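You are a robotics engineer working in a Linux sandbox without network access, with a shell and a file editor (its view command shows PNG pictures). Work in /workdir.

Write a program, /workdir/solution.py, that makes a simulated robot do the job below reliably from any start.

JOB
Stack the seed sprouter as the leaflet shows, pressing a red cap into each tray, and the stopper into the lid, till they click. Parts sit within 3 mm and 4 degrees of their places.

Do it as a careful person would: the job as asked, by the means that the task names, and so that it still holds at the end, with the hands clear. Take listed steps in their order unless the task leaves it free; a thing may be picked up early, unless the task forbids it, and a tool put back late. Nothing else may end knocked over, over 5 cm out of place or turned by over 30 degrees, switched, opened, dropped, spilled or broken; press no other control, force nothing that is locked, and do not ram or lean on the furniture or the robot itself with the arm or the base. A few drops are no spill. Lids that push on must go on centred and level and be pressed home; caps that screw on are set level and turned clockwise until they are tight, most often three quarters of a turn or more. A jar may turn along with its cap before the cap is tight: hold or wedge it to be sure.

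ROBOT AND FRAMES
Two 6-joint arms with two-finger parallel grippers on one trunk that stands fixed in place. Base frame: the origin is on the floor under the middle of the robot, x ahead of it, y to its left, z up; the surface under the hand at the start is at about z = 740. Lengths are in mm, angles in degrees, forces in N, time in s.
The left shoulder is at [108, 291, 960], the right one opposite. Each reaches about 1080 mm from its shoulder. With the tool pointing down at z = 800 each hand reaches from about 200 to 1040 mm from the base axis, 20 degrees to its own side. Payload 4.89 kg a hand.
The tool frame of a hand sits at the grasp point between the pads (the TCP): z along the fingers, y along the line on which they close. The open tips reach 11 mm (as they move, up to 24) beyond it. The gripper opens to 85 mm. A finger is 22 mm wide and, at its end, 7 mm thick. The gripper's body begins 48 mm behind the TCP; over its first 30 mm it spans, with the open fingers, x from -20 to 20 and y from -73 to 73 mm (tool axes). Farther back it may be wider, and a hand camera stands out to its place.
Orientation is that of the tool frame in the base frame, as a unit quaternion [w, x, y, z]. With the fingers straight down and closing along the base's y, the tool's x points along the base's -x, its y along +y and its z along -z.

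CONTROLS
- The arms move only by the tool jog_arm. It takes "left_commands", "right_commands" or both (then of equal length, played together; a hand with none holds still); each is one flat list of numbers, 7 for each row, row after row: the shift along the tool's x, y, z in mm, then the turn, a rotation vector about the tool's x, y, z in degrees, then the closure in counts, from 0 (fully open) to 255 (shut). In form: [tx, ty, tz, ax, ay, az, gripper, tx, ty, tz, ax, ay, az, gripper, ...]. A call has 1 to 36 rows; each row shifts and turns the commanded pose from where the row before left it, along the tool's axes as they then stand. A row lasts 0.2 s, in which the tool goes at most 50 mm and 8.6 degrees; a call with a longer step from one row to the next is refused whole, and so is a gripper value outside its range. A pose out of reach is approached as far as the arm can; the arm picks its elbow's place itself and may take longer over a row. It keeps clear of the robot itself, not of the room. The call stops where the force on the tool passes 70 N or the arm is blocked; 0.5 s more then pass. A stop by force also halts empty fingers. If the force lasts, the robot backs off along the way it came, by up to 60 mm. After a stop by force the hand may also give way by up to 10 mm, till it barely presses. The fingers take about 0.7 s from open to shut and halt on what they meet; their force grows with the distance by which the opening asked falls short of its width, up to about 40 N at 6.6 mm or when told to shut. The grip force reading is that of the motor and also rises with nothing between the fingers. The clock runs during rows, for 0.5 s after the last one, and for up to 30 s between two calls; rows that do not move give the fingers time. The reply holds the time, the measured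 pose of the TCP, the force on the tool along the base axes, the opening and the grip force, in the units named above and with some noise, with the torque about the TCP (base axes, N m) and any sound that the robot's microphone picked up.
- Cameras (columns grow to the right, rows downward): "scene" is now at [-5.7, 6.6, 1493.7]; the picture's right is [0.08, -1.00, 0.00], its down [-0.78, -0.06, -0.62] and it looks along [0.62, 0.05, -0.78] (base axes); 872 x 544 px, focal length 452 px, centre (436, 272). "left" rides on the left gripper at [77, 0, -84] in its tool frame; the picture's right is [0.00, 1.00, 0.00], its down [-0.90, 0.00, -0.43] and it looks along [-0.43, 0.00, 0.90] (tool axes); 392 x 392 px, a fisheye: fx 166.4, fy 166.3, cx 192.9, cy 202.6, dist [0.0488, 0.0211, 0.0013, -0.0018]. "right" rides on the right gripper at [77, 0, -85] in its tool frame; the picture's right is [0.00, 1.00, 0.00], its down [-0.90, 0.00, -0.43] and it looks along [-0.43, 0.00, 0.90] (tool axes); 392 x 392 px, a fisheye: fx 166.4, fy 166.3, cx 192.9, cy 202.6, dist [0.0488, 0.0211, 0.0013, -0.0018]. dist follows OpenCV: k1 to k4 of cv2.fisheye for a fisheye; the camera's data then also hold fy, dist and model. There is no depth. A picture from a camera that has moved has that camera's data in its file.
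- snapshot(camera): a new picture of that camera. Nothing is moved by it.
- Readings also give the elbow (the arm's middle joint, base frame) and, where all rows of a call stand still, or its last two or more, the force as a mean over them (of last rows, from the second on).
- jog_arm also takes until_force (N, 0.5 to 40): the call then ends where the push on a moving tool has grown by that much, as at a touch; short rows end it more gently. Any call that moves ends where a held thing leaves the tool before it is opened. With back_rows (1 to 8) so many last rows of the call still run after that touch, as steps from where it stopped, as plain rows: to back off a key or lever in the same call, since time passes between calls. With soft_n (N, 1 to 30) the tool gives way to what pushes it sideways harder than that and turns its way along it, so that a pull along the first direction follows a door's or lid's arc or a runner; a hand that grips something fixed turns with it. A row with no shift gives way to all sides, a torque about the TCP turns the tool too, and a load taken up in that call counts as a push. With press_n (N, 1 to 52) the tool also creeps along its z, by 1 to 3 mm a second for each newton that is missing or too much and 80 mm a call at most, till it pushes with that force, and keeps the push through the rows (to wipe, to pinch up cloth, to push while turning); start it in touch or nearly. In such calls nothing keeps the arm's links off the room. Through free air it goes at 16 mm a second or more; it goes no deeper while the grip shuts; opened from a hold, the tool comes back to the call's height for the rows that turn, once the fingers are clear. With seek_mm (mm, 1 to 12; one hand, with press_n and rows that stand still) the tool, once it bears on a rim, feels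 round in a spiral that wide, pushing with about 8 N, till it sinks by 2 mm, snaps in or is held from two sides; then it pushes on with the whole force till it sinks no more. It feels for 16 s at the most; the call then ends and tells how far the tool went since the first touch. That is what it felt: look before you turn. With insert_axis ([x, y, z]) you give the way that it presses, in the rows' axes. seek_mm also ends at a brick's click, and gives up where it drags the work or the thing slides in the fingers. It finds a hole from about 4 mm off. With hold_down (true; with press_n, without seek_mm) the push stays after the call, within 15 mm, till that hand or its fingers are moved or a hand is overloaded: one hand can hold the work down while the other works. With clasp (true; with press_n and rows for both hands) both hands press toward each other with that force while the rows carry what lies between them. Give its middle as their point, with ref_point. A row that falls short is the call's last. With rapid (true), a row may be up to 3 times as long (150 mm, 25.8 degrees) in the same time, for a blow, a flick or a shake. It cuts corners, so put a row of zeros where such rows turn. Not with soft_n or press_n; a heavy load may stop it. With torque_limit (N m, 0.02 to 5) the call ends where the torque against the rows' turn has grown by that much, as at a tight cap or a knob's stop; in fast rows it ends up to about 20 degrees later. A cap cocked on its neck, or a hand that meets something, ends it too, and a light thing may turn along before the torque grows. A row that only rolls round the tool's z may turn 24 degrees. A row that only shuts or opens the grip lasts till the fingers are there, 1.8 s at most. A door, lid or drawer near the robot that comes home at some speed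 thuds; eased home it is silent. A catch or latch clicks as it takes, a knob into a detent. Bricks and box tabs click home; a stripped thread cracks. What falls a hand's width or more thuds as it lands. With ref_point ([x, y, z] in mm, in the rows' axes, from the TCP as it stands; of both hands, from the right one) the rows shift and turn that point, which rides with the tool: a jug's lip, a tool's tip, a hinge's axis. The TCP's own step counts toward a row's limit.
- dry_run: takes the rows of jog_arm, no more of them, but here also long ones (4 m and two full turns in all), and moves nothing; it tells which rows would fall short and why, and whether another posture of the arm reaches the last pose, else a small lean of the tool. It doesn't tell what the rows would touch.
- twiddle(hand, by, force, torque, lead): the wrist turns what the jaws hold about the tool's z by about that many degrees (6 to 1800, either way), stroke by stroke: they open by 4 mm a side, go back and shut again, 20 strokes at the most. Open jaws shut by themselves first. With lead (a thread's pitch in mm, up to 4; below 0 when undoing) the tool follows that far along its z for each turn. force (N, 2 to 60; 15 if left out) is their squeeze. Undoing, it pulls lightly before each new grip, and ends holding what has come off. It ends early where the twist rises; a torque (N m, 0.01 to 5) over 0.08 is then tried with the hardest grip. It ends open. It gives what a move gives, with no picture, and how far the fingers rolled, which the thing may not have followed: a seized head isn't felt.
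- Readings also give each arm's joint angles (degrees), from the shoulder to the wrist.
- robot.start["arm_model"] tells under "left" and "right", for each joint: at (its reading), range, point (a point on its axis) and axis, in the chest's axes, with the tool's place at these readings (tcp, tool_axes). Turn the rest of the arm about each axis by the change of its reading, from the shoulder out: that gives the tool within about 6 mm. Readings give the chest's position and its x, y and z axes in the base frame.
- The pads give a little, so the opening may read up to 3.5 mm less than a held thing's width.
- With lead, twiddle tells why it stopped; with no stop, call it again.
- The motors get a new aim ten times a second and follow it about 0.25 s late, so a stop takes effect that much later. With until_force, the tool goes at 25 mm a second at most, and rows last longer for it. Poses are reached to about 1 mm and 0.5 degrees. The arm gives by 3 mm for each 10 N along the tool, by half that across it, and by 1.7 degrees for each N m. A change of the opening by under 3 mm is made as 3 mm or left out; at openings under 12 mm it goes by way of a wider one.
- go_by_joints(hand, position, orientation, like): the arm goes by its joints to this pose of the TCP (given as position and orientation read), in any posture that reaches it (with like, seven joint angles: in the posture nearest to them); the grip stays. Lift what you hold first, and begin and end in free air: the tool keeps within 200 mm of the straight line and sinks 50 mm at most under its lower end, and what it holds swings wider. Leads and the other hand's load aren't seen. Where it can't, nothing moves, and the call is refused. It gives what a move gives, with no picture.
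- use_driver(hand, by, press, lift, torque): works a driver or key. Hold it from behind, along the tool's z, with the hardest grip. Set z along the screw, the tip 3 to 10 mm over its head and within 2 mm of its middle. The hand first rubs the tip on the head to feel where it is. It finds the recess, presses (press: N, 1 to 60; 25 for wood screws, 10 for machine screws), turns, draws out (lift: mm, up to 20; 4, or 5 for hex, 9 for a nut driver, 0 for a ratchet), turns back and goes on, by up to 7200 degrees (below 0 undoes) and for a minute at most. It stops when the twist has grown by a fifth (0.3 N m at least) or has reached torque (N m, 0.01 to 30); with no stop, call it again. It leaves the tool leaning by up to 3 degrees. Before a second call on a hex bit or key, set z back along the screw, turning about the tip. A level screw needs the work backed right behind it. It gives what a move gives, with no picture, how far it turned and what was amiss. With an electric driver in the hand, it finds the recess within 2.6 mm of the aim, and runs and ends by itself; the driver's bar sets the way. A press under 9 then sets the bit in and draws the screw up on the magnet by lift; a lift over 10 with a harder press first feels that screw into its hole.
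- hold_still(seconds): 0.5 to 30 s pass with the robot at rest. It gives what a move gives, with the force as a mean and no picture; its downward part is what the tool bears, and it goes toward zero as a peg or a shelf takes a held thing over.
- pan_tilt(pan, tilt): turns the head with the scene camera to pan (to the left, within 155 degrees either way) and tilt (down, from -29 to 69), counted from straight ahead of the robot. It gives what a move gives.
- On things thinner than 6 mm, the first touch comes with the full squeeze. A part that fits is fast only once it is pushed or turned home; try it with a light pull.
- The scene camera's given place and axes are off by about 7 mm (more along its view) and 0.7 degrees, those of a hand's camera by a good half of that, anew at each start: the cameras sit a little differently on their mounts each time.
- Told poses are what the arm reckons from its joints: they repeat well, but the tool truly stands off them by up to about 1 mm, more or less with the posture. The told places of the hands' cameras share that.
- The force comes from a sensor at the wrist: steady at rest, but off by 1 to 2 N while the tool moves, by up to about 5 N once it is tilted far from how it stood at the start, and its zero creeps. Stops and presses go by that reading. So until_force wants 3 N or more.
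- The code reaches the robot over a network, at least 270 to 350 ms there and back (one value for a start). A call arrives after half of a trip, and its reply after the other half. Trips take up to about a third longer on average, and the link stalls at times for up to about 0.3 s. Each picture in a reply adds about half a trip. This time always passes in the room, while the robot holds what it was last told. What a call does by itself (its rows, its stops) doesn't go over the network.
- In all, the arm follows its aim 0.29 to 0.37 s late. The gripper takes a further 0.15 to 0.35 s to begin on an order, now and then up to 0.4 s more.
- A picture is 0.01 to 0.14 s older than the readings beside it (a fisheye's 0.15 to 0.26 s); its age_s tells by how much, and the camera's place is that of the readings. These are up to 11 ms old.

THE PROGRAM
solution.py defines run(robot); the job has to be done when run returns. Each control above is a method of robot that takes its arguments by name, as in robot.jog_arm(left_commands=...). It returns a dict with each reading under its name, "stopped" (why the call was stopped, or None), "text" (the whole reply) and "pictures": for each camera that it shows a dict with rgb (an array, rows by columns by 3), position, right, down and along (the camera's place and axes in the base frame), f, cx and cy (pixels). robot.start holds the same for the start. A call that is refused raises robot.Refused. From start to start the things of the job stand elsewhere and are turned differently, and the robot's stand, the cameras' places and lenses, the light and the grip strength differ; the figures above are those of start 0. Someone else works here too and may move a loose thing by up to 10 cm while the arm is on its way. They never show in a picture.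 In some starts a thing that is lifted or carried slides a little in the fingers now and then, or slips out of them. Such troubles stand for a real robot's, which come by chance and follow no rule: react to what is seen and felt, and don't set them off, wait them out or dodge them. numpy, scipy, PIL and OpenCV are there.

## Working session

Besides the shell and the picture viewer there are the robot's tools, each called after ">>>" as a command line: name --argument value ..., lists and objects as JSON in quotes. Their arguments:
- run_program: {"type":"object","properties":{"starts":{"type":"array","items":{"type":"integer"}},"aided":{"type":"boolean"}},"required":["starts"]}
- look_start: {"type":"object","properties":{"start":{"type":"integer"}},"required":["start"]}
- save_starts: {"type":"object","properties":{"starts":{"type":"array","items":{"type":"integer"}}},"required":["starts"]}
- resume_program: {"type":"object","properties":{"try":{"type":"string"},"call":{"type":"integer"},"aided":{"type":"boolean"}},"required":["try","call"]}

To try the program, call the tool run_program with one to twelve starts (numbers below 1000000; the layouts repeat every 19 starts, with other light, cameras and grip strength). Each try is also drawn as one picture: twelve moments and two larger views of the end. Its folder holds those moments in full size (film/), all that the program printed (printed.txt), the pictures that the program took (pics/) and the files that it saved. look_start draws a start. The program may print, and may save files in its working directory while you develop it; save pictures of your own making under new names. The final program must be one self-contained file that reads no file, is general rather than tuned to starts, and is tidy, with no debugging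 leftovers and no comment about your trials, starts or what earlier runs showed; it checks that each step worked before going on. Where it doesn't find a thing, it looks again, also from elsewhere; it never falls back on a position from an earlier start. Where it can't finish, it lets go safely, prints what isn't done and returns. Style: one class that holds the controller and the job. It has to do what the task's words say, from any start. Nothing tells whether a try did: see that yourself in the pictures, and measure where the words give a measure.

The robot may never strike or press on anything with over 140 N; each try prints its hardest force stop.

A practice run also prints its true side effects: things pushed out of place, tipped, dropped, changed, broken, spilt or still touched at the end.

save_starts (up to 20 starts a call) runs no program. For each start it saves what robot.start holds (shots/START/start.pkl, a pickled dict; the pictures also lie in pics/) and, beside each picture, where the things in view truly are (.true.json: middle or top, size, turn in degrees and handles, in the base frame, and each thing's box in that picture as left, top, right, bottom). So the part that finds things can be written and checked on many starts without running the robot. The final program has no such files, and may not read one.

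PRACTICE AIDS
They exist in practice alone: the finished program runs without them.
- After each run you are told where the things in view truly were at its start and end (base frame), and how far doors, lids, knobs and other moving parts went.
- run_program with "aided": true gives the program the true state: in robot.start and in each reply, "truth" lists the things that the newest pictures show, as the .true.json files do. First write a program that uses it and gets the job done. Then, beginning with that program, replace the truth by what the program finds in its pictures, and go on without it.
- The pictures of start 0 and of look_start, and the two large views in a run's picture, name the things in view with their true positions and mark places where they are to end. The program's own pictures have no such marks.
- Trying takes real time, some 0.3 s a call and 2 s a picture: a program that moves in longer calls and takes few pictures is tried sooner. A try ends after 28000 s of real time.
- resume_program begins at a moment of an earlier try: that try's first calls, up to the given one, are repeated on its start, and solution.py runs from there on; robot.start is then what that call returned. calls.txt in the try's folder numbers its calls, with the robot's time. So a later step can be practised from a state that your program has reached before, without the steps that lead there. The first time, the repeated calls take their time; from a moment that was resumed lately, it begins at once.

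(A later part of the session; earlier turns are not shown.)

View /tmp/m2.png

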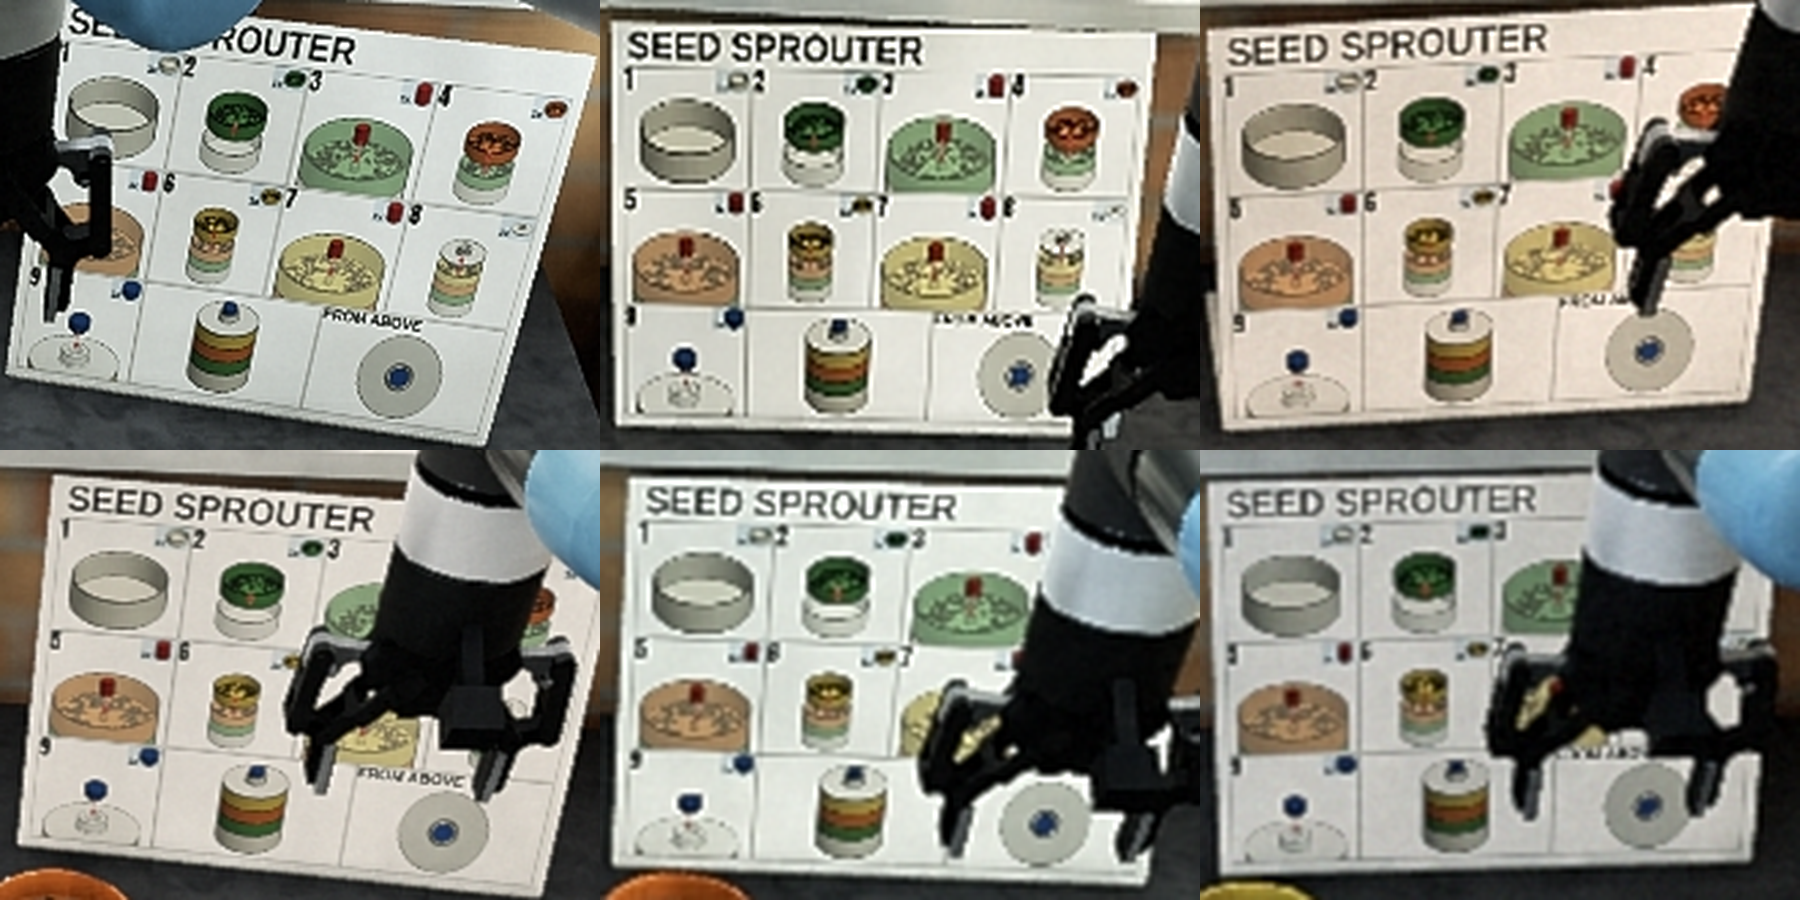

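```bash
mkdir -p /workdir/dev; cd /workdir; cat > dev/base.py <<'EOF'
import pickle, time
import numpy as np, cv2
from scipy.spatial.transform import Rotation as Rot

def down(yaw=0.0):
    return Rot.from_euler('z', yaw, degrees=True).as_matrix() @ np.diag([-1.0, 1.0, -1.0])

class Base:
    def __init__(s, robot):
        s.robot = robot; s.last = robot.start; s.grip = {'left': 0, 'right': 0}; s.log = []
        s.truth = robot.start.get('truth')
    def note(s, r):
        s.last = {**s.last, **r}
        if r.get('truth'): s.truth = r['truth']
        return r
    def pose(s, h):
        w, x, y, z = s.last[h + '_orientation']
        return np.array(s.last[h + '_position'], float), Rot.from_quat([x, y, z, w]).as_matrix()
    def rows(s, h, p1, R1=None, step=45, turn=8, grip=None):
        p0, R0 = s.pose(h)
        if R1 is None: R1 = R0
        rv = Rot.from_matrix(R0.T @ R1).as_rotvec()
        n = max(1, int(np.ceil(max(np.linalg.norm(p1 - p0) / step, np.degrees(np.linalg.norm(rv)) / turn))))
        out = []
        for i in range(n):
            Ri = R0 @ Rot.from_rotvec(rv * i / n).as_matrix()
            out.append([*(Ri.T @ (p1 - p0) / n), *np.degrees(rv / n), s.grip[h] if grip is None else grip])
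        return out
    def jog(s, h, rows, **k):
        for i in range(0, len(rows), 36):
            r = s.note(s.robot.jog_arm(**{h + '_commands': [float(v) for row in rows[i:i+36] for v in row]}, **k))
        return r
    def move(s, h, p, R=None, step=45, turn=8, **k):
        p = np.array(p, float)
        r = s.jog(h, s.rows(h, p, R, step, turn), **k)
        q, Q = s.pose(h)
        print('move', h, p.round(1), 'err', (q - p).round(1), 'rot', None if R is None else np.degrees(Rot.from_matrix(Q @ R.T).as_rotvec()).round(2), 'F', r[h + '_force'], 'w', r[h+'_gripper_width'], 't', r['t'], r['stopped'], list(r.get('pictures', {})))
        return r
    def setgrip(s, h, c):
        s.grip[h] = c
        r = s.jog(h, [[0, 0, 0, 0, 0, 0, c]])
        print('grip', h, c, r[h + '_gripper_width'], r[h + '_grip_force'], r[h + '_force'], 't', r['t'], r['stopped'])
        return r
    def snap(s, cam, tag=''):
        r = s.note(s.robot.snapshot(camera=cam))
        s.log.append(dict(tag=tag, cam=cam, pic=r['pictures'][cam], truth=r.get('truth'), **{k: s.last[k] for k in s.last if k.startswith(('left_', 'right_'))}))
        return r
    def thing(s, name, i=0):
        T = s.robot.start['truth']
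        if isinstance(T, dict): T = T.get('things', T)
        return np.array([t for t in T if name in t['name']][i]['centre'], float)
    def save(s):
        pickle.dump(s.log, open('log.pkl', 'wb'))
EOF
cat > dev/e1.py <<'EOF'
def run(robot):
    s = Base(robot)
    print(str(robot.start['truth'])[:600])
    g = s.thing('green'); lid = s.thing('lid'); st = s.thing('stopper'); cap = s.thing('cap', 0); bowl = s.thing('bowl')
    r = s.move('left', [g[0], g[1], 880], down())
    print(r['text']); print(r.keys())
    r = s.snap('left', 'green880'); print(r['text']); print(r.keys())
    s.move('left', [g[0]+20, g[1], 805], down()); s.snap('left', 'green805')
    s.move('left', [g[0], g[1], 880], down())
    s.move('left', [cap[0], cap[1], 830], down()); s.snap('left', 'cap830')
    s.move('left', [cap[0], cap[1], 765], down()); s.snap('left', 'cap765')
    s.move('left', [cap[0], cap[1], 830], down())
    s.move('left', [st[0], st[1], 830], down()); s.snap('left', 'st830')
    s.move('left', [st[0], st[1], 765], down()); s.snap('left', 'st765')
    s.move('left', [st[0], st[1], 950], down())
    s.move('left', [500, 436, 1000], down())
    s.move('right', [lid[0], lid[1], 880], down()); s.snap('right', 'lid880')
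    s.move('right', [lid[0], lid[1], 785], down()); s.snap('right', 'lid785')
    s.move('right', [lid[0], lid[1], 880], down())
    s.move('right', [bowl[0], bowl[1], 880], down()); s.snap('right', 'bowl880')
    s.move('right', [bowl[0]+20, bowl[1], 815], down()); s.snap('right', 'bowl815')
    s.move('right', [bowl[0], bowl[1], 950], down())
    for c in (64, 128, 160, 192, 210, 230, 255):
        s.setgrip('right', c)
    s.snap('right', 'shut')
    s.save()
EOF
cat dev/base.py dev/e1.py > solution.py
```

```text
(no output)
```

>>> run_program --starts '[0]' --aided true

```text
start 0: the program ran to its end; ended at 45 s after 34 calls; force stops 0; side effects: none; picture: runs/002_start0/film.png
truly, at the start (base frame, mm): green seed tray middle [657.0, 482.0, 758.0], turned 65.0 degrees; orange seed tray middle [663.0, -57.0, 758.0], turned -24.0 degrees; yellow seed tray middle [770.0, 136.0, 758.0], turned 104.0 degrees; sprouter lid middle [616.0, -274.0, 753.0], turned -153.0 degrees; siphon cap middle [551.0, 327.0, 748.0], turned -44.0 degrees; siphon cap middle [435.0, 235.0, 748.0], turned 62.0 degrees; siphon cap middle [391.0, 51.0, 748.0], turned 78.0 degrees; vent stopper middle [762.0, 276.0, 750.0], turned 114.0 degrees; sprouter bowl middle [580.0, 100.0, 761.0], turned -90.0 degrees
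truly, at the end (base frame, mm): green seed tray middle [657.0, 482.0, 758.0], turned 65.0 degrees; orange seed tray middle [663.0, -57.0, 758.0], turned -24.0 degrees; yellow seed tray middle [770.0, 136.0, 758.0], turned 104.0 degrees; sprouter lid middle [616.0, -274.0, 753.0], turned -153.0 degrees; siphon cap middle [551.0, 327.0, 748.0], turned -44.0 degrees; siphon cap middle [435.0, 235.0, 748.0], turned 62.0 degrees; siphon cap middle [391.0, 51.0, 748.0], turned 78.0 degrees; vent stopper middle [762.0, 276.0, 750.0], turned 114.0 degrees; sprouter bowl middle [580.0, 100.0, 761.0], turned -90.0 degrees
torque', 'left_gripper_width', 'left_grip_force', 'left_joint angles', 'left_elbow', 'right_position', 'right_orientation', 'right_force', 'right_wrist_torque', 'right_gripper_width', 'right_grip_force', 'right_joint angles', 'right_elbow', "left joints allow a turn about the tool's z of", 'chest position', 'chest axes', 'head pan, tilt', 'truth', 'pictures'])
taken
dict_keys(['stopped', 'text', 'taken', 'truth', 'pictures'])
move left [677. 482. 805.] err [0.5 0.2 0.9] rot [0.11 0.   0.  ] F [-0.3, -0.2, -0.1] w 85.2 t 3.9 None []
move left [657. 482. 880.] err [-1.2  0.4 -0.1] rot [ 0.11 -0.11  0.11] F [0.9, 0.0, 0.4] w 85.2 t 5.6 None []
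move left [551. 327. 830.] err [-0.5 -0.1  0.4] rot [-0.34 -0.23 -0.34] F [-0.4, 0.1, -0.7] w 85.2 t 7.6 None []
move left [551. 327. 765.] err [ 0.4 -0.1  0.4] rot [0.11 0.46 0.11] F [0.3, -0.1, -0.1] w 85.2 t 9.4 None []
move left [551. 327. 830.] err [-0.7 -0.1 -0.8] rot [ 0.11 -0.23  0.11] F [0.2, -0.4, -0.4] w 85.2 t 11.2 None []
move left [762. 276. 830.] err [-0.4 -0.7  0.6] rot [0.23 0.   0.  ] F [-0.1, 0.1, 0.0] w 85.2 t 13.1 None []
move left [762. 276. 765.] err [-0.3 -0.4  0.2] rot [-0.34  0.23  0.  ] F [0.0, -0.5, 0.4] w 85.2 t 14.9 None []
move left [762. 276. 950.] err [-0.3  0.3  0.4] rot [-0.11 -0.34  0.  ] F [-0.4, -0.5, -0.4] w 85.2 t 17.3 None []
move left [ 500.  436. 1000.] err [0.2 0.6 0.2] rot [ 0.11 -0.23  0.  ] F [0.2, -0.4, 0.1] w 85.2 t 19.8 None []
move right [ 616. -274.  880.] err [-0.4  0.1  0.1] rot [0.23 0.   0.  ] F [-0.2, 0.4, 0.4] w 85.2 t 22.3 None []
move right [ 616. -274.  785.] err [-0.2 -1.   0.2] rot [0. 0. 0.] F [-0.4, 0.2, 0.0] w 85.2 t 24.3 None []
move right [ 616. -274.  880.] err [0.  0.5 0.2] rot [ 0.   -0.11  0.  ] F [-0.4, 0.8, -0.1] w 85.2 t 26.3 None []
move right [580. 100. 880.] err [-0.3  0.9 -1.6] rot [-0.23  0.    0.  ] F [-0.9, -0.4, -0.4] w 85.2 t 29.2 None []
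move right [600. 100. 815.] err [ 0.8 -0.5  0.3] rot [-0.23  0.11  0.  ] F [-0.1, 0.2, -0.2] w 85.2 t 31.0 None []
move right [580. 100. 950.] err [-0.3 -0.5  0.5] rot [ 0.46 -0.23  0.  ] F [-0.5, 0.1, -0.3] w 85.2 t 33.3 None []
grip right 64 64.4 0.0 [-0.8, -0.1, -0.6] t 34.8 None
grip right 128 42.0 0.1 [-0.8, -0.1, -0.1] t 36.5 None
grip right 160 32.0 0.1 [-0.8, 0.0, -0.3] t 38.1 None
grip right 192 21.2 0.0 [-0.8, -0.1, -0.3] t 39.6 None
grip right 210 15.1 0.1 [-0.9, 0.0, -0.3] t 41.2 None
grip right 230 8.3 0.0 [-0.6, -0.2, -0.5] t 42.8 None
grip right 255 0.0 28.9 [-0.7, 0.0, -0.3] t 44.3 None
```

```bash
cd /workdir; ls runs/002_start0 runs/002_start0/pics; head -c 3000 runs/002_start0/printed.txt; cat runs/002_start0/calls.txt | head -8
cat > dev/sheet.py <<'EOF'
import sys,pickle,numpy as np,cv2
def sheet(ims,tags,out,cols=3,size=600):
    rows=(len(ims)+cols-1)//cols
    M=np.zeros((rows*size,cols*size,3),np.uint8)
    for i,(im,t) in enumerate(zip(ims,tags)):
        k=size/max(im.shape[:2])
        im=cv2.resize(im,None,fx=k,fy=k,interpolation=cv2.INTER_CUBIC)[:size,:size].copy()
        cv2.putText(im,str(t),(5,18),0,0.55,(255,255,0),1,cv2.LINE_AA)
        M[(i//cols)*size:(i//cols)*size+im.shape[0],(i%cols)*size:(i%cols)*size+im.shape[1]]=im
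    cv2.imwrite(out,M[...,::-1])
if __name__=='__main__':
    L=pickle.load(open(sys.argv[1]+'/log.pkl','rb'))
    idx=eval(sys.argv[2]) if len(sys.argv)>2 else range(len(L))
    box=eval(sys.argv[3]) if len(sys.argv)>3 else None
    cols=int(sys.argv[4]) if len(sys.argv)>4 else 3
    size=int(sys.argv[5]) if len(sys.argv)>5 else 600
    ims=[L[i]['pic']['rgb'] if box is None or L[i]['cam']=='scene' else L[i]['pic']['rgb'][box[1]:box[3],box[0]:box[2]] for i in idx]
    sheet(ims,[f"{i} {L[i]['tag']}" for i in idx],'/tmp/s.png',cols,size)
EOF
python3 dev/sheet.py runs/002_start0 "[0,1,3,5,6,7,8,9,10]" "(70,90,320,340)" 3 520
```

```text
runs/002_start0:
calls.txt
film
film.png
log.pkl
pics
printed.txt
solution.py

runs/002_start0/pics:
000_left.json
000_left.png
000_right.json
000_right.png
000_scene.json
000_scene.png
002_left.json
002_left.png
004_left.json
004_left.png
008_left.json
008_left.png
010_left.json
010_left.png
014_left.json
014_left.png
016_left.json
016_left.png
022_right.json
022_right.png
024_right.json
024_right.png
028_right.json
028_right.png
030_right.json
030_right.png
041_right.json
041_right.png
[{'name': 'green seed tray', 'centre': [657.0, 482.0, 758.0], 'size': [122.0, 122.0, 36.0], 'yaw': 65.0, 'tilt': 0, 'foot_top_z': [740.0, 776.0]}, {'name': 'orange seed tray', 'centre': [663.0, -57.0, 758.0], 'size': [122.0, 122.0, 36.0], 'yaw': -24.0, 'tilt': 0, 'foot_top_z': [740.0, 776.0]}, {'name': 'yellow seed tray', 'centre': [770.0, 136.0, 758.0], 'size': [122.0, 122.0, 36.0], 'yaw': 104.0, 'tilt': 0, 'foot_top_z': [740.0, 776.0]}, {'name': 'sprouter lid', 'centre': [616.0, -274.0, 753.0], 'size': [120.0, 120.0, 27.0], 'yaw': -153.0, 'tilt': 0, 'foot_top_z': [740.0, 767.0]}, {'name': 's
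move left [657. 482. 880.] err [ 0.7 -0.7 -0.8] rot [0.   0.11 0.11] F [-0.2, -0.3, -0.3] w 85.2 t 2.1 None []
t: 2.1
left_position: [657.7, 481.3, 879.2]
left_orientation: [-0.001, -0.001, 1.0, 0.0]
left_force: [-0.2, -0.3, -0.3]
left_wrist_torque: [0.04, -0.03, 0.01]
left_gripper_width: 85.2
left_grip_force: 0.0
left_joint angles: [-18.7, 23.3, 0.0, 102.5, 125.6, 90.1, -18.7]
left_elbow: [221.1, 467.1, 1350.0]
right_position: [560.4, 20.3, 1060.4]
right_orientation: [0.001, 0.0, 1.0, 0.0]
right_force: [-0.6, -0.5, 0.2]
right_wrist_torque: [0.05, -0.07, 0.0]
right_gripper_width: 85.2
right_grip_force: 0.1
right_joint angles: [29.8, 22.7, 0.0, 74.6, 97.4, 90.0, 29.8]
right_elbow: [198.9, -332.9, 1351.9]
left joints allow a turn about the tool's z of: [150.0, -190.0]
chest position: [0.0, -0.1, 959.9]
chest axes: [[1.0, -0.0001, 0.0], [0.0001, 1.0, 0.0], [0.0, 0.0, 1.0]]
head pan, tilt: [4.8, 51.6]
dict_keys(['stopped', 'text', 't', 'left_position', 'left_orientation', 'left_force', 'left_wrist_torque', 'left_gripper_width', 'left_grip_force', 'left_joint angles', 'left_elbow', 'right_position', 'right_orientation', 'right_force', 'right_wrist_torque', 'right_gripper_width', 'right_grip_force', 'right_joint angles', 'right_elbow', "left joints allow a turn about the tool's z of", 'chest position', 'chest axes', 'head pan, tilt', 'truth', 'pictures'])
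taken
dict_keys(['stopped', 'text', 'taken', 'truth', 'pictures'])
move left [677. 482. 805.] err [0.5 0.2 0.9] rot [0.11 0.   0.  ] F [-0.3, -0.2, -0.1] w 85.2 t 3.9 None []
move left [657. 482. 880.] err [-1.2  0.4 -0.1] rot [ 0.11 -0.11  0.11] F [0.9, 0.0, 0.4] w 85.2 t 5.6 None []
move left [551. 327. 830.] err [-0.5 -0.1  0.4] rot [-0.34 -0.23 -0.34] F [-0.4, 0.1, -0.7] w 85.2 t 7.6 None []
move left [551. 327. 765.] err [ 0.4 -0.1  0.4] rot [0.11 0.46 0.11] F [0.3, -0.1, -0.1] w 85.2 t 9.4 None []
move left [551. 327. 830.] err [-0.7 -0.1 -0.8] rot [ 0.11 -0.23  0.11] F [0.2, -0.4, -0.4] w 85.2 t 11.2 None []
move left [762. 276. 830.] err [-0.4 -0.7  0.6] rot [0.23 0.   0.  ] F [-0.1, 0.1, 0.0] w 85.2 t 13.1 None []
move left [762. 276. 765.] err [-0.3 -0.4  0.2] rot [-0.34  0.23  0.  ] F [0.0, -0.5, 0.4] w 85.2 t 14.9 None []
move left [762. 276. 950.] err [-0.3  0.3  0.4] rot [-0.11 -0.34  0.  ] F [-0.4, -0.5, -0.4] w 85.2 t 17.3 None []
move left [ 500.  436. 1000.] err [0.2 0.6 0.2] rot [ 0.11 -0.23  1 2.1 s jog_arm
2 2.4 s snapshot
3 3.9 s jog_arm
4 4.1 s snapshot
5 5.6 s jog_arm
6 7.6 s jog_arm
7 7.9 s snapshot
8 9.4 s jog_arm
```

View /tmp/s.png

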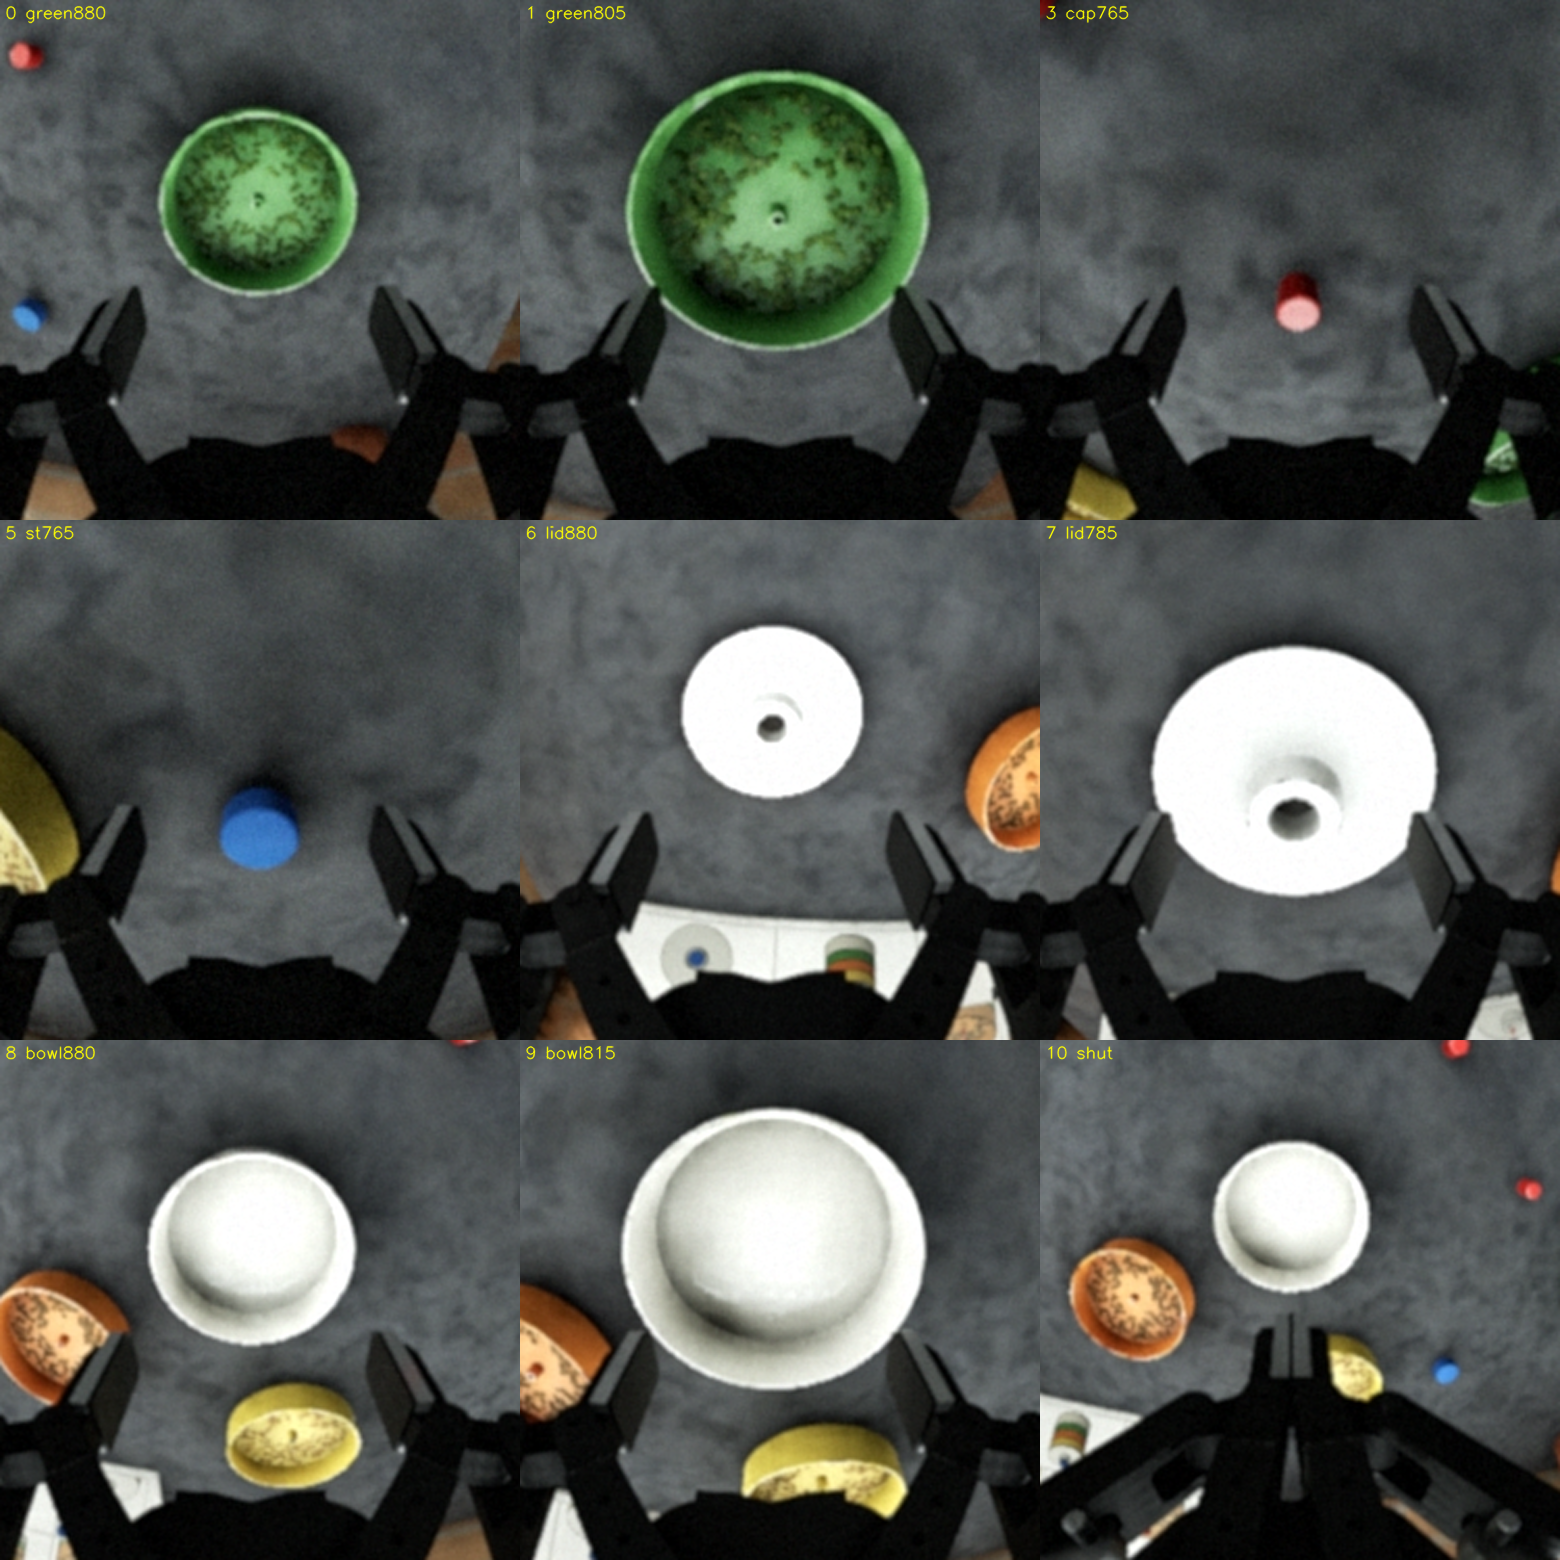

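```bash
cd /workdir; cat > dev/e2.py <<'EOF'
def run(robot):
    s = Base(robot)
    g = s.thing('green'); lid = s.thing('lid'); st = s.thing('stopper'); cap = s.thing('cap', 0); bowl = s.thing('bowl')
    H = Rot.from_euler('x', 90, degrees=True).as_matrix() @ down(90)
    s.move('right', [600, 0, 1050], down(90))
    s.move('right', [600, 0, 1000], H)
    L = 'left'
    # tip extension
    s.move(L, [480, 436, 790], down())
    for c in (0, 128, 175, 210, 250):
        s.setgrip(L, c)
        s.move(L, [480, 436, 770], down())
        r = s.move(L, [480, 436, 740], down(), step=1, until_force=4)
        print('TOUCH', c, r['left_position'], r['left_force'], r['left_gripper_width'], r['text'][:200].replace('\n', '|'))
        s.move(L, [480, 436, 790], down())
    for i in range(4):
        s.move(L, [480, 436, 800], down())
    def show(off, zs, y, tag):
        p = s.pose(L)[0]
        s.move(L, [p[0], p[1], 900], down())
        for z in zs:
            s.move(L, [600, y + off, z], down()); s.snap('right', tag + str(z))
        s.snap('left', tag + ' own')
        s.move(L, [p[0], p[1], 900], down())
        s.move(L, p + [0, 0, 10], down())
        s.move(L, p, down(), step=3)
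    # tray
    s.setgrip(L, 170)
    s.move(L, [g[0], g[1] + 60, 830], down())
    s.move(L, [g[0], g[1] + 60, 780], down(), step=20)
    s.setgrip(L, 255)
    show(60, (945, 1030), 100, 'tray')
    s.setgrip(L, 170)
    s.move(L, [g[0], g[1] + 60, 850], down())
    # cap
    s.move(L, [cap[0], cap[1], 850], down())
    s.move(L, [cap[0], cap[1], 772], down(), step=20)
    s.setgrip(L, 255)
    show(0, (950, 1010), 100, 'cap')
    s.setgrip(L, 128)
    s.move(L, [cap[0], cap[1], 850], down())
    s.move(L, [st[0], st[1], 850], down())
    s.move(L, [st[0], st[1], 776], down(), step=20)
    s.setgrip(L, 255)
    show(0, (950, 1010), 100, 'st')
    s.setgrip(L, 100)
    s.move(L, [st[0], st[1], 850], down())
    s.save()
EOF
cat dev/base.py dev/e2.py > solution.py
```

```text
(no output)
```

>>> run_program --starts '[0]' --aided true

```text
start 0: the program ran to its end; ended at 113 s after 70 calls; force stops 0; side effects: none; picture: runs/003_start0/film.png
truly, at the start (base frame, mm): green seed tray middle [657.0, 482.0, 758.0], turned 65.0 degrees; orange seed tray middle [663.0, -57.0, 758.0], turned -24.0 degrees; yellow seed tray middle [770.0, 136.0, 758.0], turned 104.0 degrees; sprouter lid middle [616.0, -274.0, 753.0], turned -153.0 degrees; siphon cap middle [551.0, 327.0, 748.0], turned -44.0 degrees; siphon cap middle [435.0, 235.0, 748.0], turned 62.0 degrees; siphon cap middle [391.0, 51.0, 748.0], turned 78.0 degrees; vent stopper middle [762.0, 276.0, 750.0], turned 114.0 degrees; sprouter bowl middle [580.0, 100.0, 761.0], turned -90.0 degrees
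truly, at the end (base frame, mm): green seed tray middle [656.0, 483.0, 758.0], turned 64.0 degrees; orange seed tray middle [663.0, -57.0, 758.0], turned -24.0 degrees; yellow seed tray middle [770.0, 136.0, 758.0], turned 104.0 degrees; sprouter lid middle [616.0, -274.0, 753.0], turned -153.0 degrees; siphon cap middle [551.0, 327.0, 748.0], turned -44.0 degrees; siphon cap middle [435.0, 235.0, 748.0], turned 62.0 degrees; siphon cap middle [391.0, 51.0, 748.0], turned 78.0 degrees; vent stopper middle [761.0, 276.0, 750.0], turned 113.0 degrees; sprouter bowl middle [580.0, 100.0, 761.0], turned -90.0 degrees; pot of basil middle [970.0, 597.0, 865.0], turned -90.0 degrees; leaflet middle [930.0, -232.0, 873.0], turned -97.0 degrees
1  0.  ] F [-0.1, -1.1, -0.1] w 4.1 t 68.3 None []
grip left 170 28.1 0.1 [0.2, -1.4, 0.0] t 70.0 None
move left [657. 542. 850.] err [0.2 0.1 0.3] rot [0.34 0.   0.  ] F [-0.6, -1.3, -0.7] w 28.1 t 71.4 None []
move left [551. 327. 850.] err [ 1.1 -1.2  0.6] rot [0.   0.23 0.11] F [-0.1, -0.7, 0.1] w 28.1 t 73.5 None []
move left [551. 327. 772.] err [ 0.5 -0.1 -0.5] rot [-0.11 -0.11  0.  ] F [-0.3, -1.0, -0.1] w 28.1 t 75.3 None []
grip left 255 15.6 39.9 [0.1, -1.5, 0.2] t 76.8 None
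move left [551.4 326.9 900. ] err [-0.5  0.9  0.5] rot [-0.11 -0.11  0.  ] F [-0.5, 0.2, 0.0] w 15.6 t 78.4 None []
move left [600. 100. 950.] err [ 0.9 -0.9 -0.4] rot [-0.11 -0.11  0.  ] F [-0.9, -0.3, -0.5] w 15.6 t 80.5 None []
move left [ 600.  100. 1010.] err [1.  0.5 0.3] rot [0.34 0.46 0.  ] F [0.2, -0.2, -0.2] w 15.6 t 82.3 None []
move left [551.4 326.9 900. ] err [-0.2 -0.6 -1.4] rot [ 0.   -0.11  0.  ] F [0.9, -1.1, -0.2] w 15.6 t 85.3 None []
move left [551.4 326.9 781.5] err [-0.1 -0.6  0.3] rot [ 0.   -0.11  0.  ] F [-0.2, -0.4, 0.0] w 15.6 t 86.9 None []
move left [551.4 326.9 771.5] err [-0.3  0.5  0. ] rot [ 0.   -0.11  0.  ] F [0.4, -0.3, 0.3] w 15.6 t 88.6 None []
grip left 128 42.3 0.2 [0.1, -0.2, 0.4] t 90.2 None
move left [551. 327. 850.] err [ 0.6  0.4 -0.1] rot [ 0.   -0.11  0.  ] F [-0.5, -0.1, -0.4] w 42.3 t 91.5 None []
move left [762. 276. 850.] err [ 0.1 -0.3 -0.4] rot [-0.23  0.34  0.  ] F [-0.1, 0.2, -0.2] w 42.3 t 93.5 None []
move left [762. 276. 776.] err [ 0.4 -0.4 -0.2] rot [-0.23 -0.23  0.11] F [0.0, 0.0, 0.0] w 42.3 t 95.2 None []
grip left 255 26.4 40.0 [-0.4, -0.1, 0.8] t 97.6 None
move left [762.2 275.6 900. ] err [ 0.2  0.3 -0.1] rot [0.34 0.23 0.11] F [0.2, -1.0, -0.5] w 26.4 t 99.2 None []
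move left [600. 100. 950.] err [-0.7 -0.4  0.5] rot [-0.11 -0.23  0.11] F [0.4, -0.4, 0.5] w 26.4 t 101.3 None []
move left [ 600.  100. 1010.] err [ 0.7  0.2 -0.6] rot [ 0.34  0.23 -0.46] F [-0.3, -0.9, -1.0] w 26.4 t 103.1 None []
move left [762.2 275.6 900. ] err [-0.6  0.1 -0.6] rot [-0.23 -0.11  0.11] F [0.1, -1.1, -0.4] w 26.4 t 106.1 None []
move left [762.2 275.6 785.9] err [-0.2  0.   0.1] rot [-0.23 -0.11  0.11] F [-0.1, -1.4, -0.2] w 26.4 t 107.7 None []
move left [762.2 275.6 775.9] err [-0.2  0.1  0.3] rot [ 0.34 -0.11  0.11] F [0.5, -0.7, 0.1] w 26.4 t 109.4 None []
grip left 100 52.0 0.1 [0.7, -0.4, 0.0] t 111.2 None
move left [762. 276. 850.] err [-0.1 -0.2  0. ] rot [-0.23  0.    0.11] F [-0.6, -1.0, -0.2] w 52.0 t 112.5 None []
```

```bash
cd /workdir; head -42 runs/003_start0/printed.txt | cut -c1-250; python3 dev/sheet.py runs/003_start0 "range(9)" "(70,90,320,340)" 3 520
```

```text
move right [ 600.    0. 1050.] err [-0.2  0.3 -0.1] rot [0.   0.32 0.  ] F [-1.0, -0.3, -0.1] w 85.2 t 3.3 None []
move right [ 600.    0. 1000.] err [-0.5 -0.5  0.3] rot [-2.01 -0.29  0.06] F [-0.8, -1.9, -1.0] w 85.2 t 6.9 None []
move left [480. 436. 790.] err [-0.5 -0.1  0. ] rot [0.11 0.   0.11] F [0.1, -0.1, -0.3] w 85.2 t 9.0 None []
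grip left 0 85.2 0.0 [0.2, 0.0, -0.3] t 10.2 None
move left [480. 436. 770.] err [-0.1  0.2  0.1] rot [0.11 0.   0.11] F [0.0, -0.3, 0.1] w 85.2 t 11.3 None []
move left [480. 436. 740.] err [ 0.4  0.1 10.9] rot [0.11 0.   0.11] F [-0.4, -0.6, 0.3] w 85.2 t 16.5 stopped in row 22 (left hand): the force on the tool changed by as much as was asked; the commanded pose now lies on the row's line, as far along a
TOUCH 0 [480.4, 436.1, 750.9] [-0.4, -0.6, 0.3] 85.2 t: 16.5|left_position: [480.4, 436.1, 750.9]|left_orientation: [0.0, -0.001, 1.0, 0.001]|left_force: [-0.4, -0.6, 0.3]|left_wrist_torque: [0.1, -0.08, 0.01]|left_gripper_width: 85.2|left_grip_force
move left [480. 436. 790.] err [-0.7 -0.1  0.5] rot [-0.34  0.11 -0.34] F [-0.7, -0.8, 0.1] w 85.2 t 17.6 None []
grip left 128 42.3 0.1 [-0.2, -0.2, -0.5] t 19.4 None
move left [480. 436. 770.] err [ 0.   0.2 -0.8] rot [ 0.23 -0.23  0.11] F [0.5, 0.4, 0.6] w 42.3 t 20.6 None []
move left [480. 436. 740.] err [ 0.4  0.2 22.4] rot [ 0.11 -0.11  0.11] F [-0.4, -0.8, 0.0] w 42.3 t 23.6 stopped in row 11 (left hand): the force on the tool changed by as much as was asked; the commanded pose now lies on the row's line, as far alon
TOUCH 128 [480.4, 436.2, 762.4] [-0.4, -0.8, 0.0] 42.3 t: 23.6|left_position: [480.4, 436.2, 762.4]|left_orientation: [0.001, -0.001, 1.0, 0.001]|left_force: [-0.4, -0.8, 0.0]|left_wrist_torque: [0.11, -0.06, 0.01]|left_gripper_width: 42.3|left_grip_
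move left [480. 436. 790.] err [-0.2 -0.1 -0.3] rot [ 0.23 -0.23  0.11] F [-0.2, -0.7, -0.3] w 42.3 t 24.8 None []
grip left 175 26.4 0.1 [0.0, -0.1, -0.5] t 26.3 None
move left [480. 436. 770.] err [ 0.1 -0.3  0.5] rot [0.11 0.46 0.11] F [-0.5, -0.1, -0.4] w 26.4 t 27.4 None []
move left [480. 436. 740.] err [ 0.  -0.1 24.1] rot [0.11 0.34 0.11] F [0.0, -0.8, 0.3] w 26.4 t 29.8 stopped in row 8 (left hand): the force on the tool changed by as much as was asked; the commanded pose now lies on the row's line, as far along as 
TOUCH 175 [480.0, 435.9, 764.1] [0.0, -0.8, 0.3] 26.4 t: 29.8|left_position: [480.0, 435.9, 764.1]|left_orientation: [-0.003, -0.001, 1.0, 0.001]|left_force: [0.0, -0.8, 0.3]|left_wrist_torque: [0.11, 0.0, 0.0]|left_gripper_width: 26.4|left_grip_forc
move left [480. 436. 790.] err [0.  0.1 0. ] rot [ 0.23 -0.23 -0.46] F [0.1, -0.7, -1.0] w 26.4 t 31.0 None []
grip left 210 14.5 0.1 [0.2, -0.7, -1.1] t 32.5 None
move left [480. 436. 770.] err [-0.1  0.1  0.1] rot [ 0.11 -0.23  0.11] F [-0.1, 0.2, 1.1] w 14.5 t 33.7 None []
move left [480. 436. 740.] err [-0.1 -0.3 24.4] rot [-0.23  0.11  0.11] F [0.4, -1.3, 1.0] w 14.5 t 36.0 stopped in row 8 (left hand): the force on the tool changed by as much as was asked; the commanded pose now lies on the row's line, as far along 
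TOUCH 210 [479.9, 435.7, 764.4] [0.4, -1.3, 1.0] 14.5 t: 36.0|left_position: [479.9, 435.7, 764.4]|left_orientation: [-0.001, -0.001, 1.0, -0.002]|left_force: [0.4, -1.3, 1.0]|left_wrist_torque: [0.18, 0.03, -0.01]|left_gripper_width: 14.5|left_grip_
move left [480. 436. 790.] err [-0.3 -0.1 -0.4] rot [-0.23  0.11  0.11] F [0.0, -1.1, -0.3] w 14.5 t 37.2 None []
grip left 250 0.9 0.1 [0.2, -0.9, -0.4] t 38.8 None
move left [480. 436. 770.] err [ 0.  -0.1  0.5] rot [-0.23  0.11  0.11] F [-0.3, -0.5, -0.7] w 1.2 t 39.9 None []
move left [480. 436. 740.] err [-0.2  0.1 24.5] rot [-0.23  0.11  0.11] F [0.0, -0.7, 0.7] w 0.9 t 42.4 stopped in row 9 (left hand): the force on the tool changed by as much as was asked; the commanded pose now lies on the row's line, as far along a
TOUCH 250 [479.8, 436.1, 764.5] [0.0, -0.7, 0.7] 0.9 t: 42.4|left_position: [479.8, 436.1, 764.5]|left_orientation: [-0.001, -0.001, 1.0, -0.002]|left_force: [0.0, -0.7, 0.7]|left_wrist_torque: [0.11, 0.0, 0.01]|left_gripper_width: 0.9|left_grip_forc
move left [480. 436. 790.] err [-0.5  0.2  0.1] rot [-0.11 -0.11 -0.34] F [-1.0, 0.0, 0.3] w 0.9 t 43.5 None []
move left [480. 436. 800.] err [-0.4  0.1 -0.5] rot [ 0.34 -0.11  0.11] F [0.2, -0.4, -0.8] w 0.9 t 44.7 None []
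move left [480. 436. 800.] err [0.5 0.3 0.4] rot [-0.11 -0.11  0.11] F [-0.2, -0.2, -0.8] w 0.9 t 45.9 None []
move left [480. 436. 800.] err [-0.3 -0.7 -0.5] rot [-0.11 -0.11  0.11] F [-0.5, -0.5, -0.4] w 1.2 t 47.0 None []
move left [480. 436. 800.] err [ 0.   0.3 -0.2] rot [-0.23  0.46  0.11] F [-0.5, -0.6, 0.1] w 1.2 t 48.1 None []
grip left 170 28.1 0.1 [-0.5, -0.7, 0.0] t 49.7 None
move left [657. 542. 830.] err [-0.4  0.2  0.7] rot [0.11 0.23 0.  ] F [-0.4, -1.0, -0.8] w 28.1 t 51.6 None []
move left [657. 542. 780.] err [-0.3  0.3 -0.2] rot [ 0.23 -0.34  0.  ] F [-0.7, -0.9, 0.5] w 28.1 t 53.2 None []
grip left 255 4.1 36.2 [-0.6, -0.6, 0.3] t 54.9 None
move left [656.5 542.3 900. ] err [0.2 0.2 0.4] rot [-0.11 -0.11  0.  ] F [-0.3, -0.6, -1.7] w 4.1 t 56.5 None []
move left [600. 160. 945.] err [ 1.9 -0.8 -0.2] rot [-0.23  0.23  0.  ] F [-0.6, -0.6, -1.0] w 4.1 t 59.4 None []
move left [ 600.  160. 1030.] err [-0.6  0.4  0.5] rot [ 0.34 -0.11  0.  ] F [-0.6, -1.0, -1.0] w 4.1 t 61.2 None []
move left [656.5 542.3 900. ] err [-0.8  0.1 -0.8] rot [0.23 0.   0.  ] F [-0.5, -0.5, -1.1] w 4.1 t 65.0 None []
move left [656.5 542.3 789.3] err [-0.2 -1.1 -0.4] rot [-0.23  0.    0.  ] F [-0.3, -0.7, -1.3] w 4.1 t 66.5 None []
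move left [656.5 542.3 779.3] err [-0.4  0.   0.3] rot [-0.23 -0.11  0.  ] F [-0.1, -1.1, -0.1] w 4.1 t 68.3 None []
```

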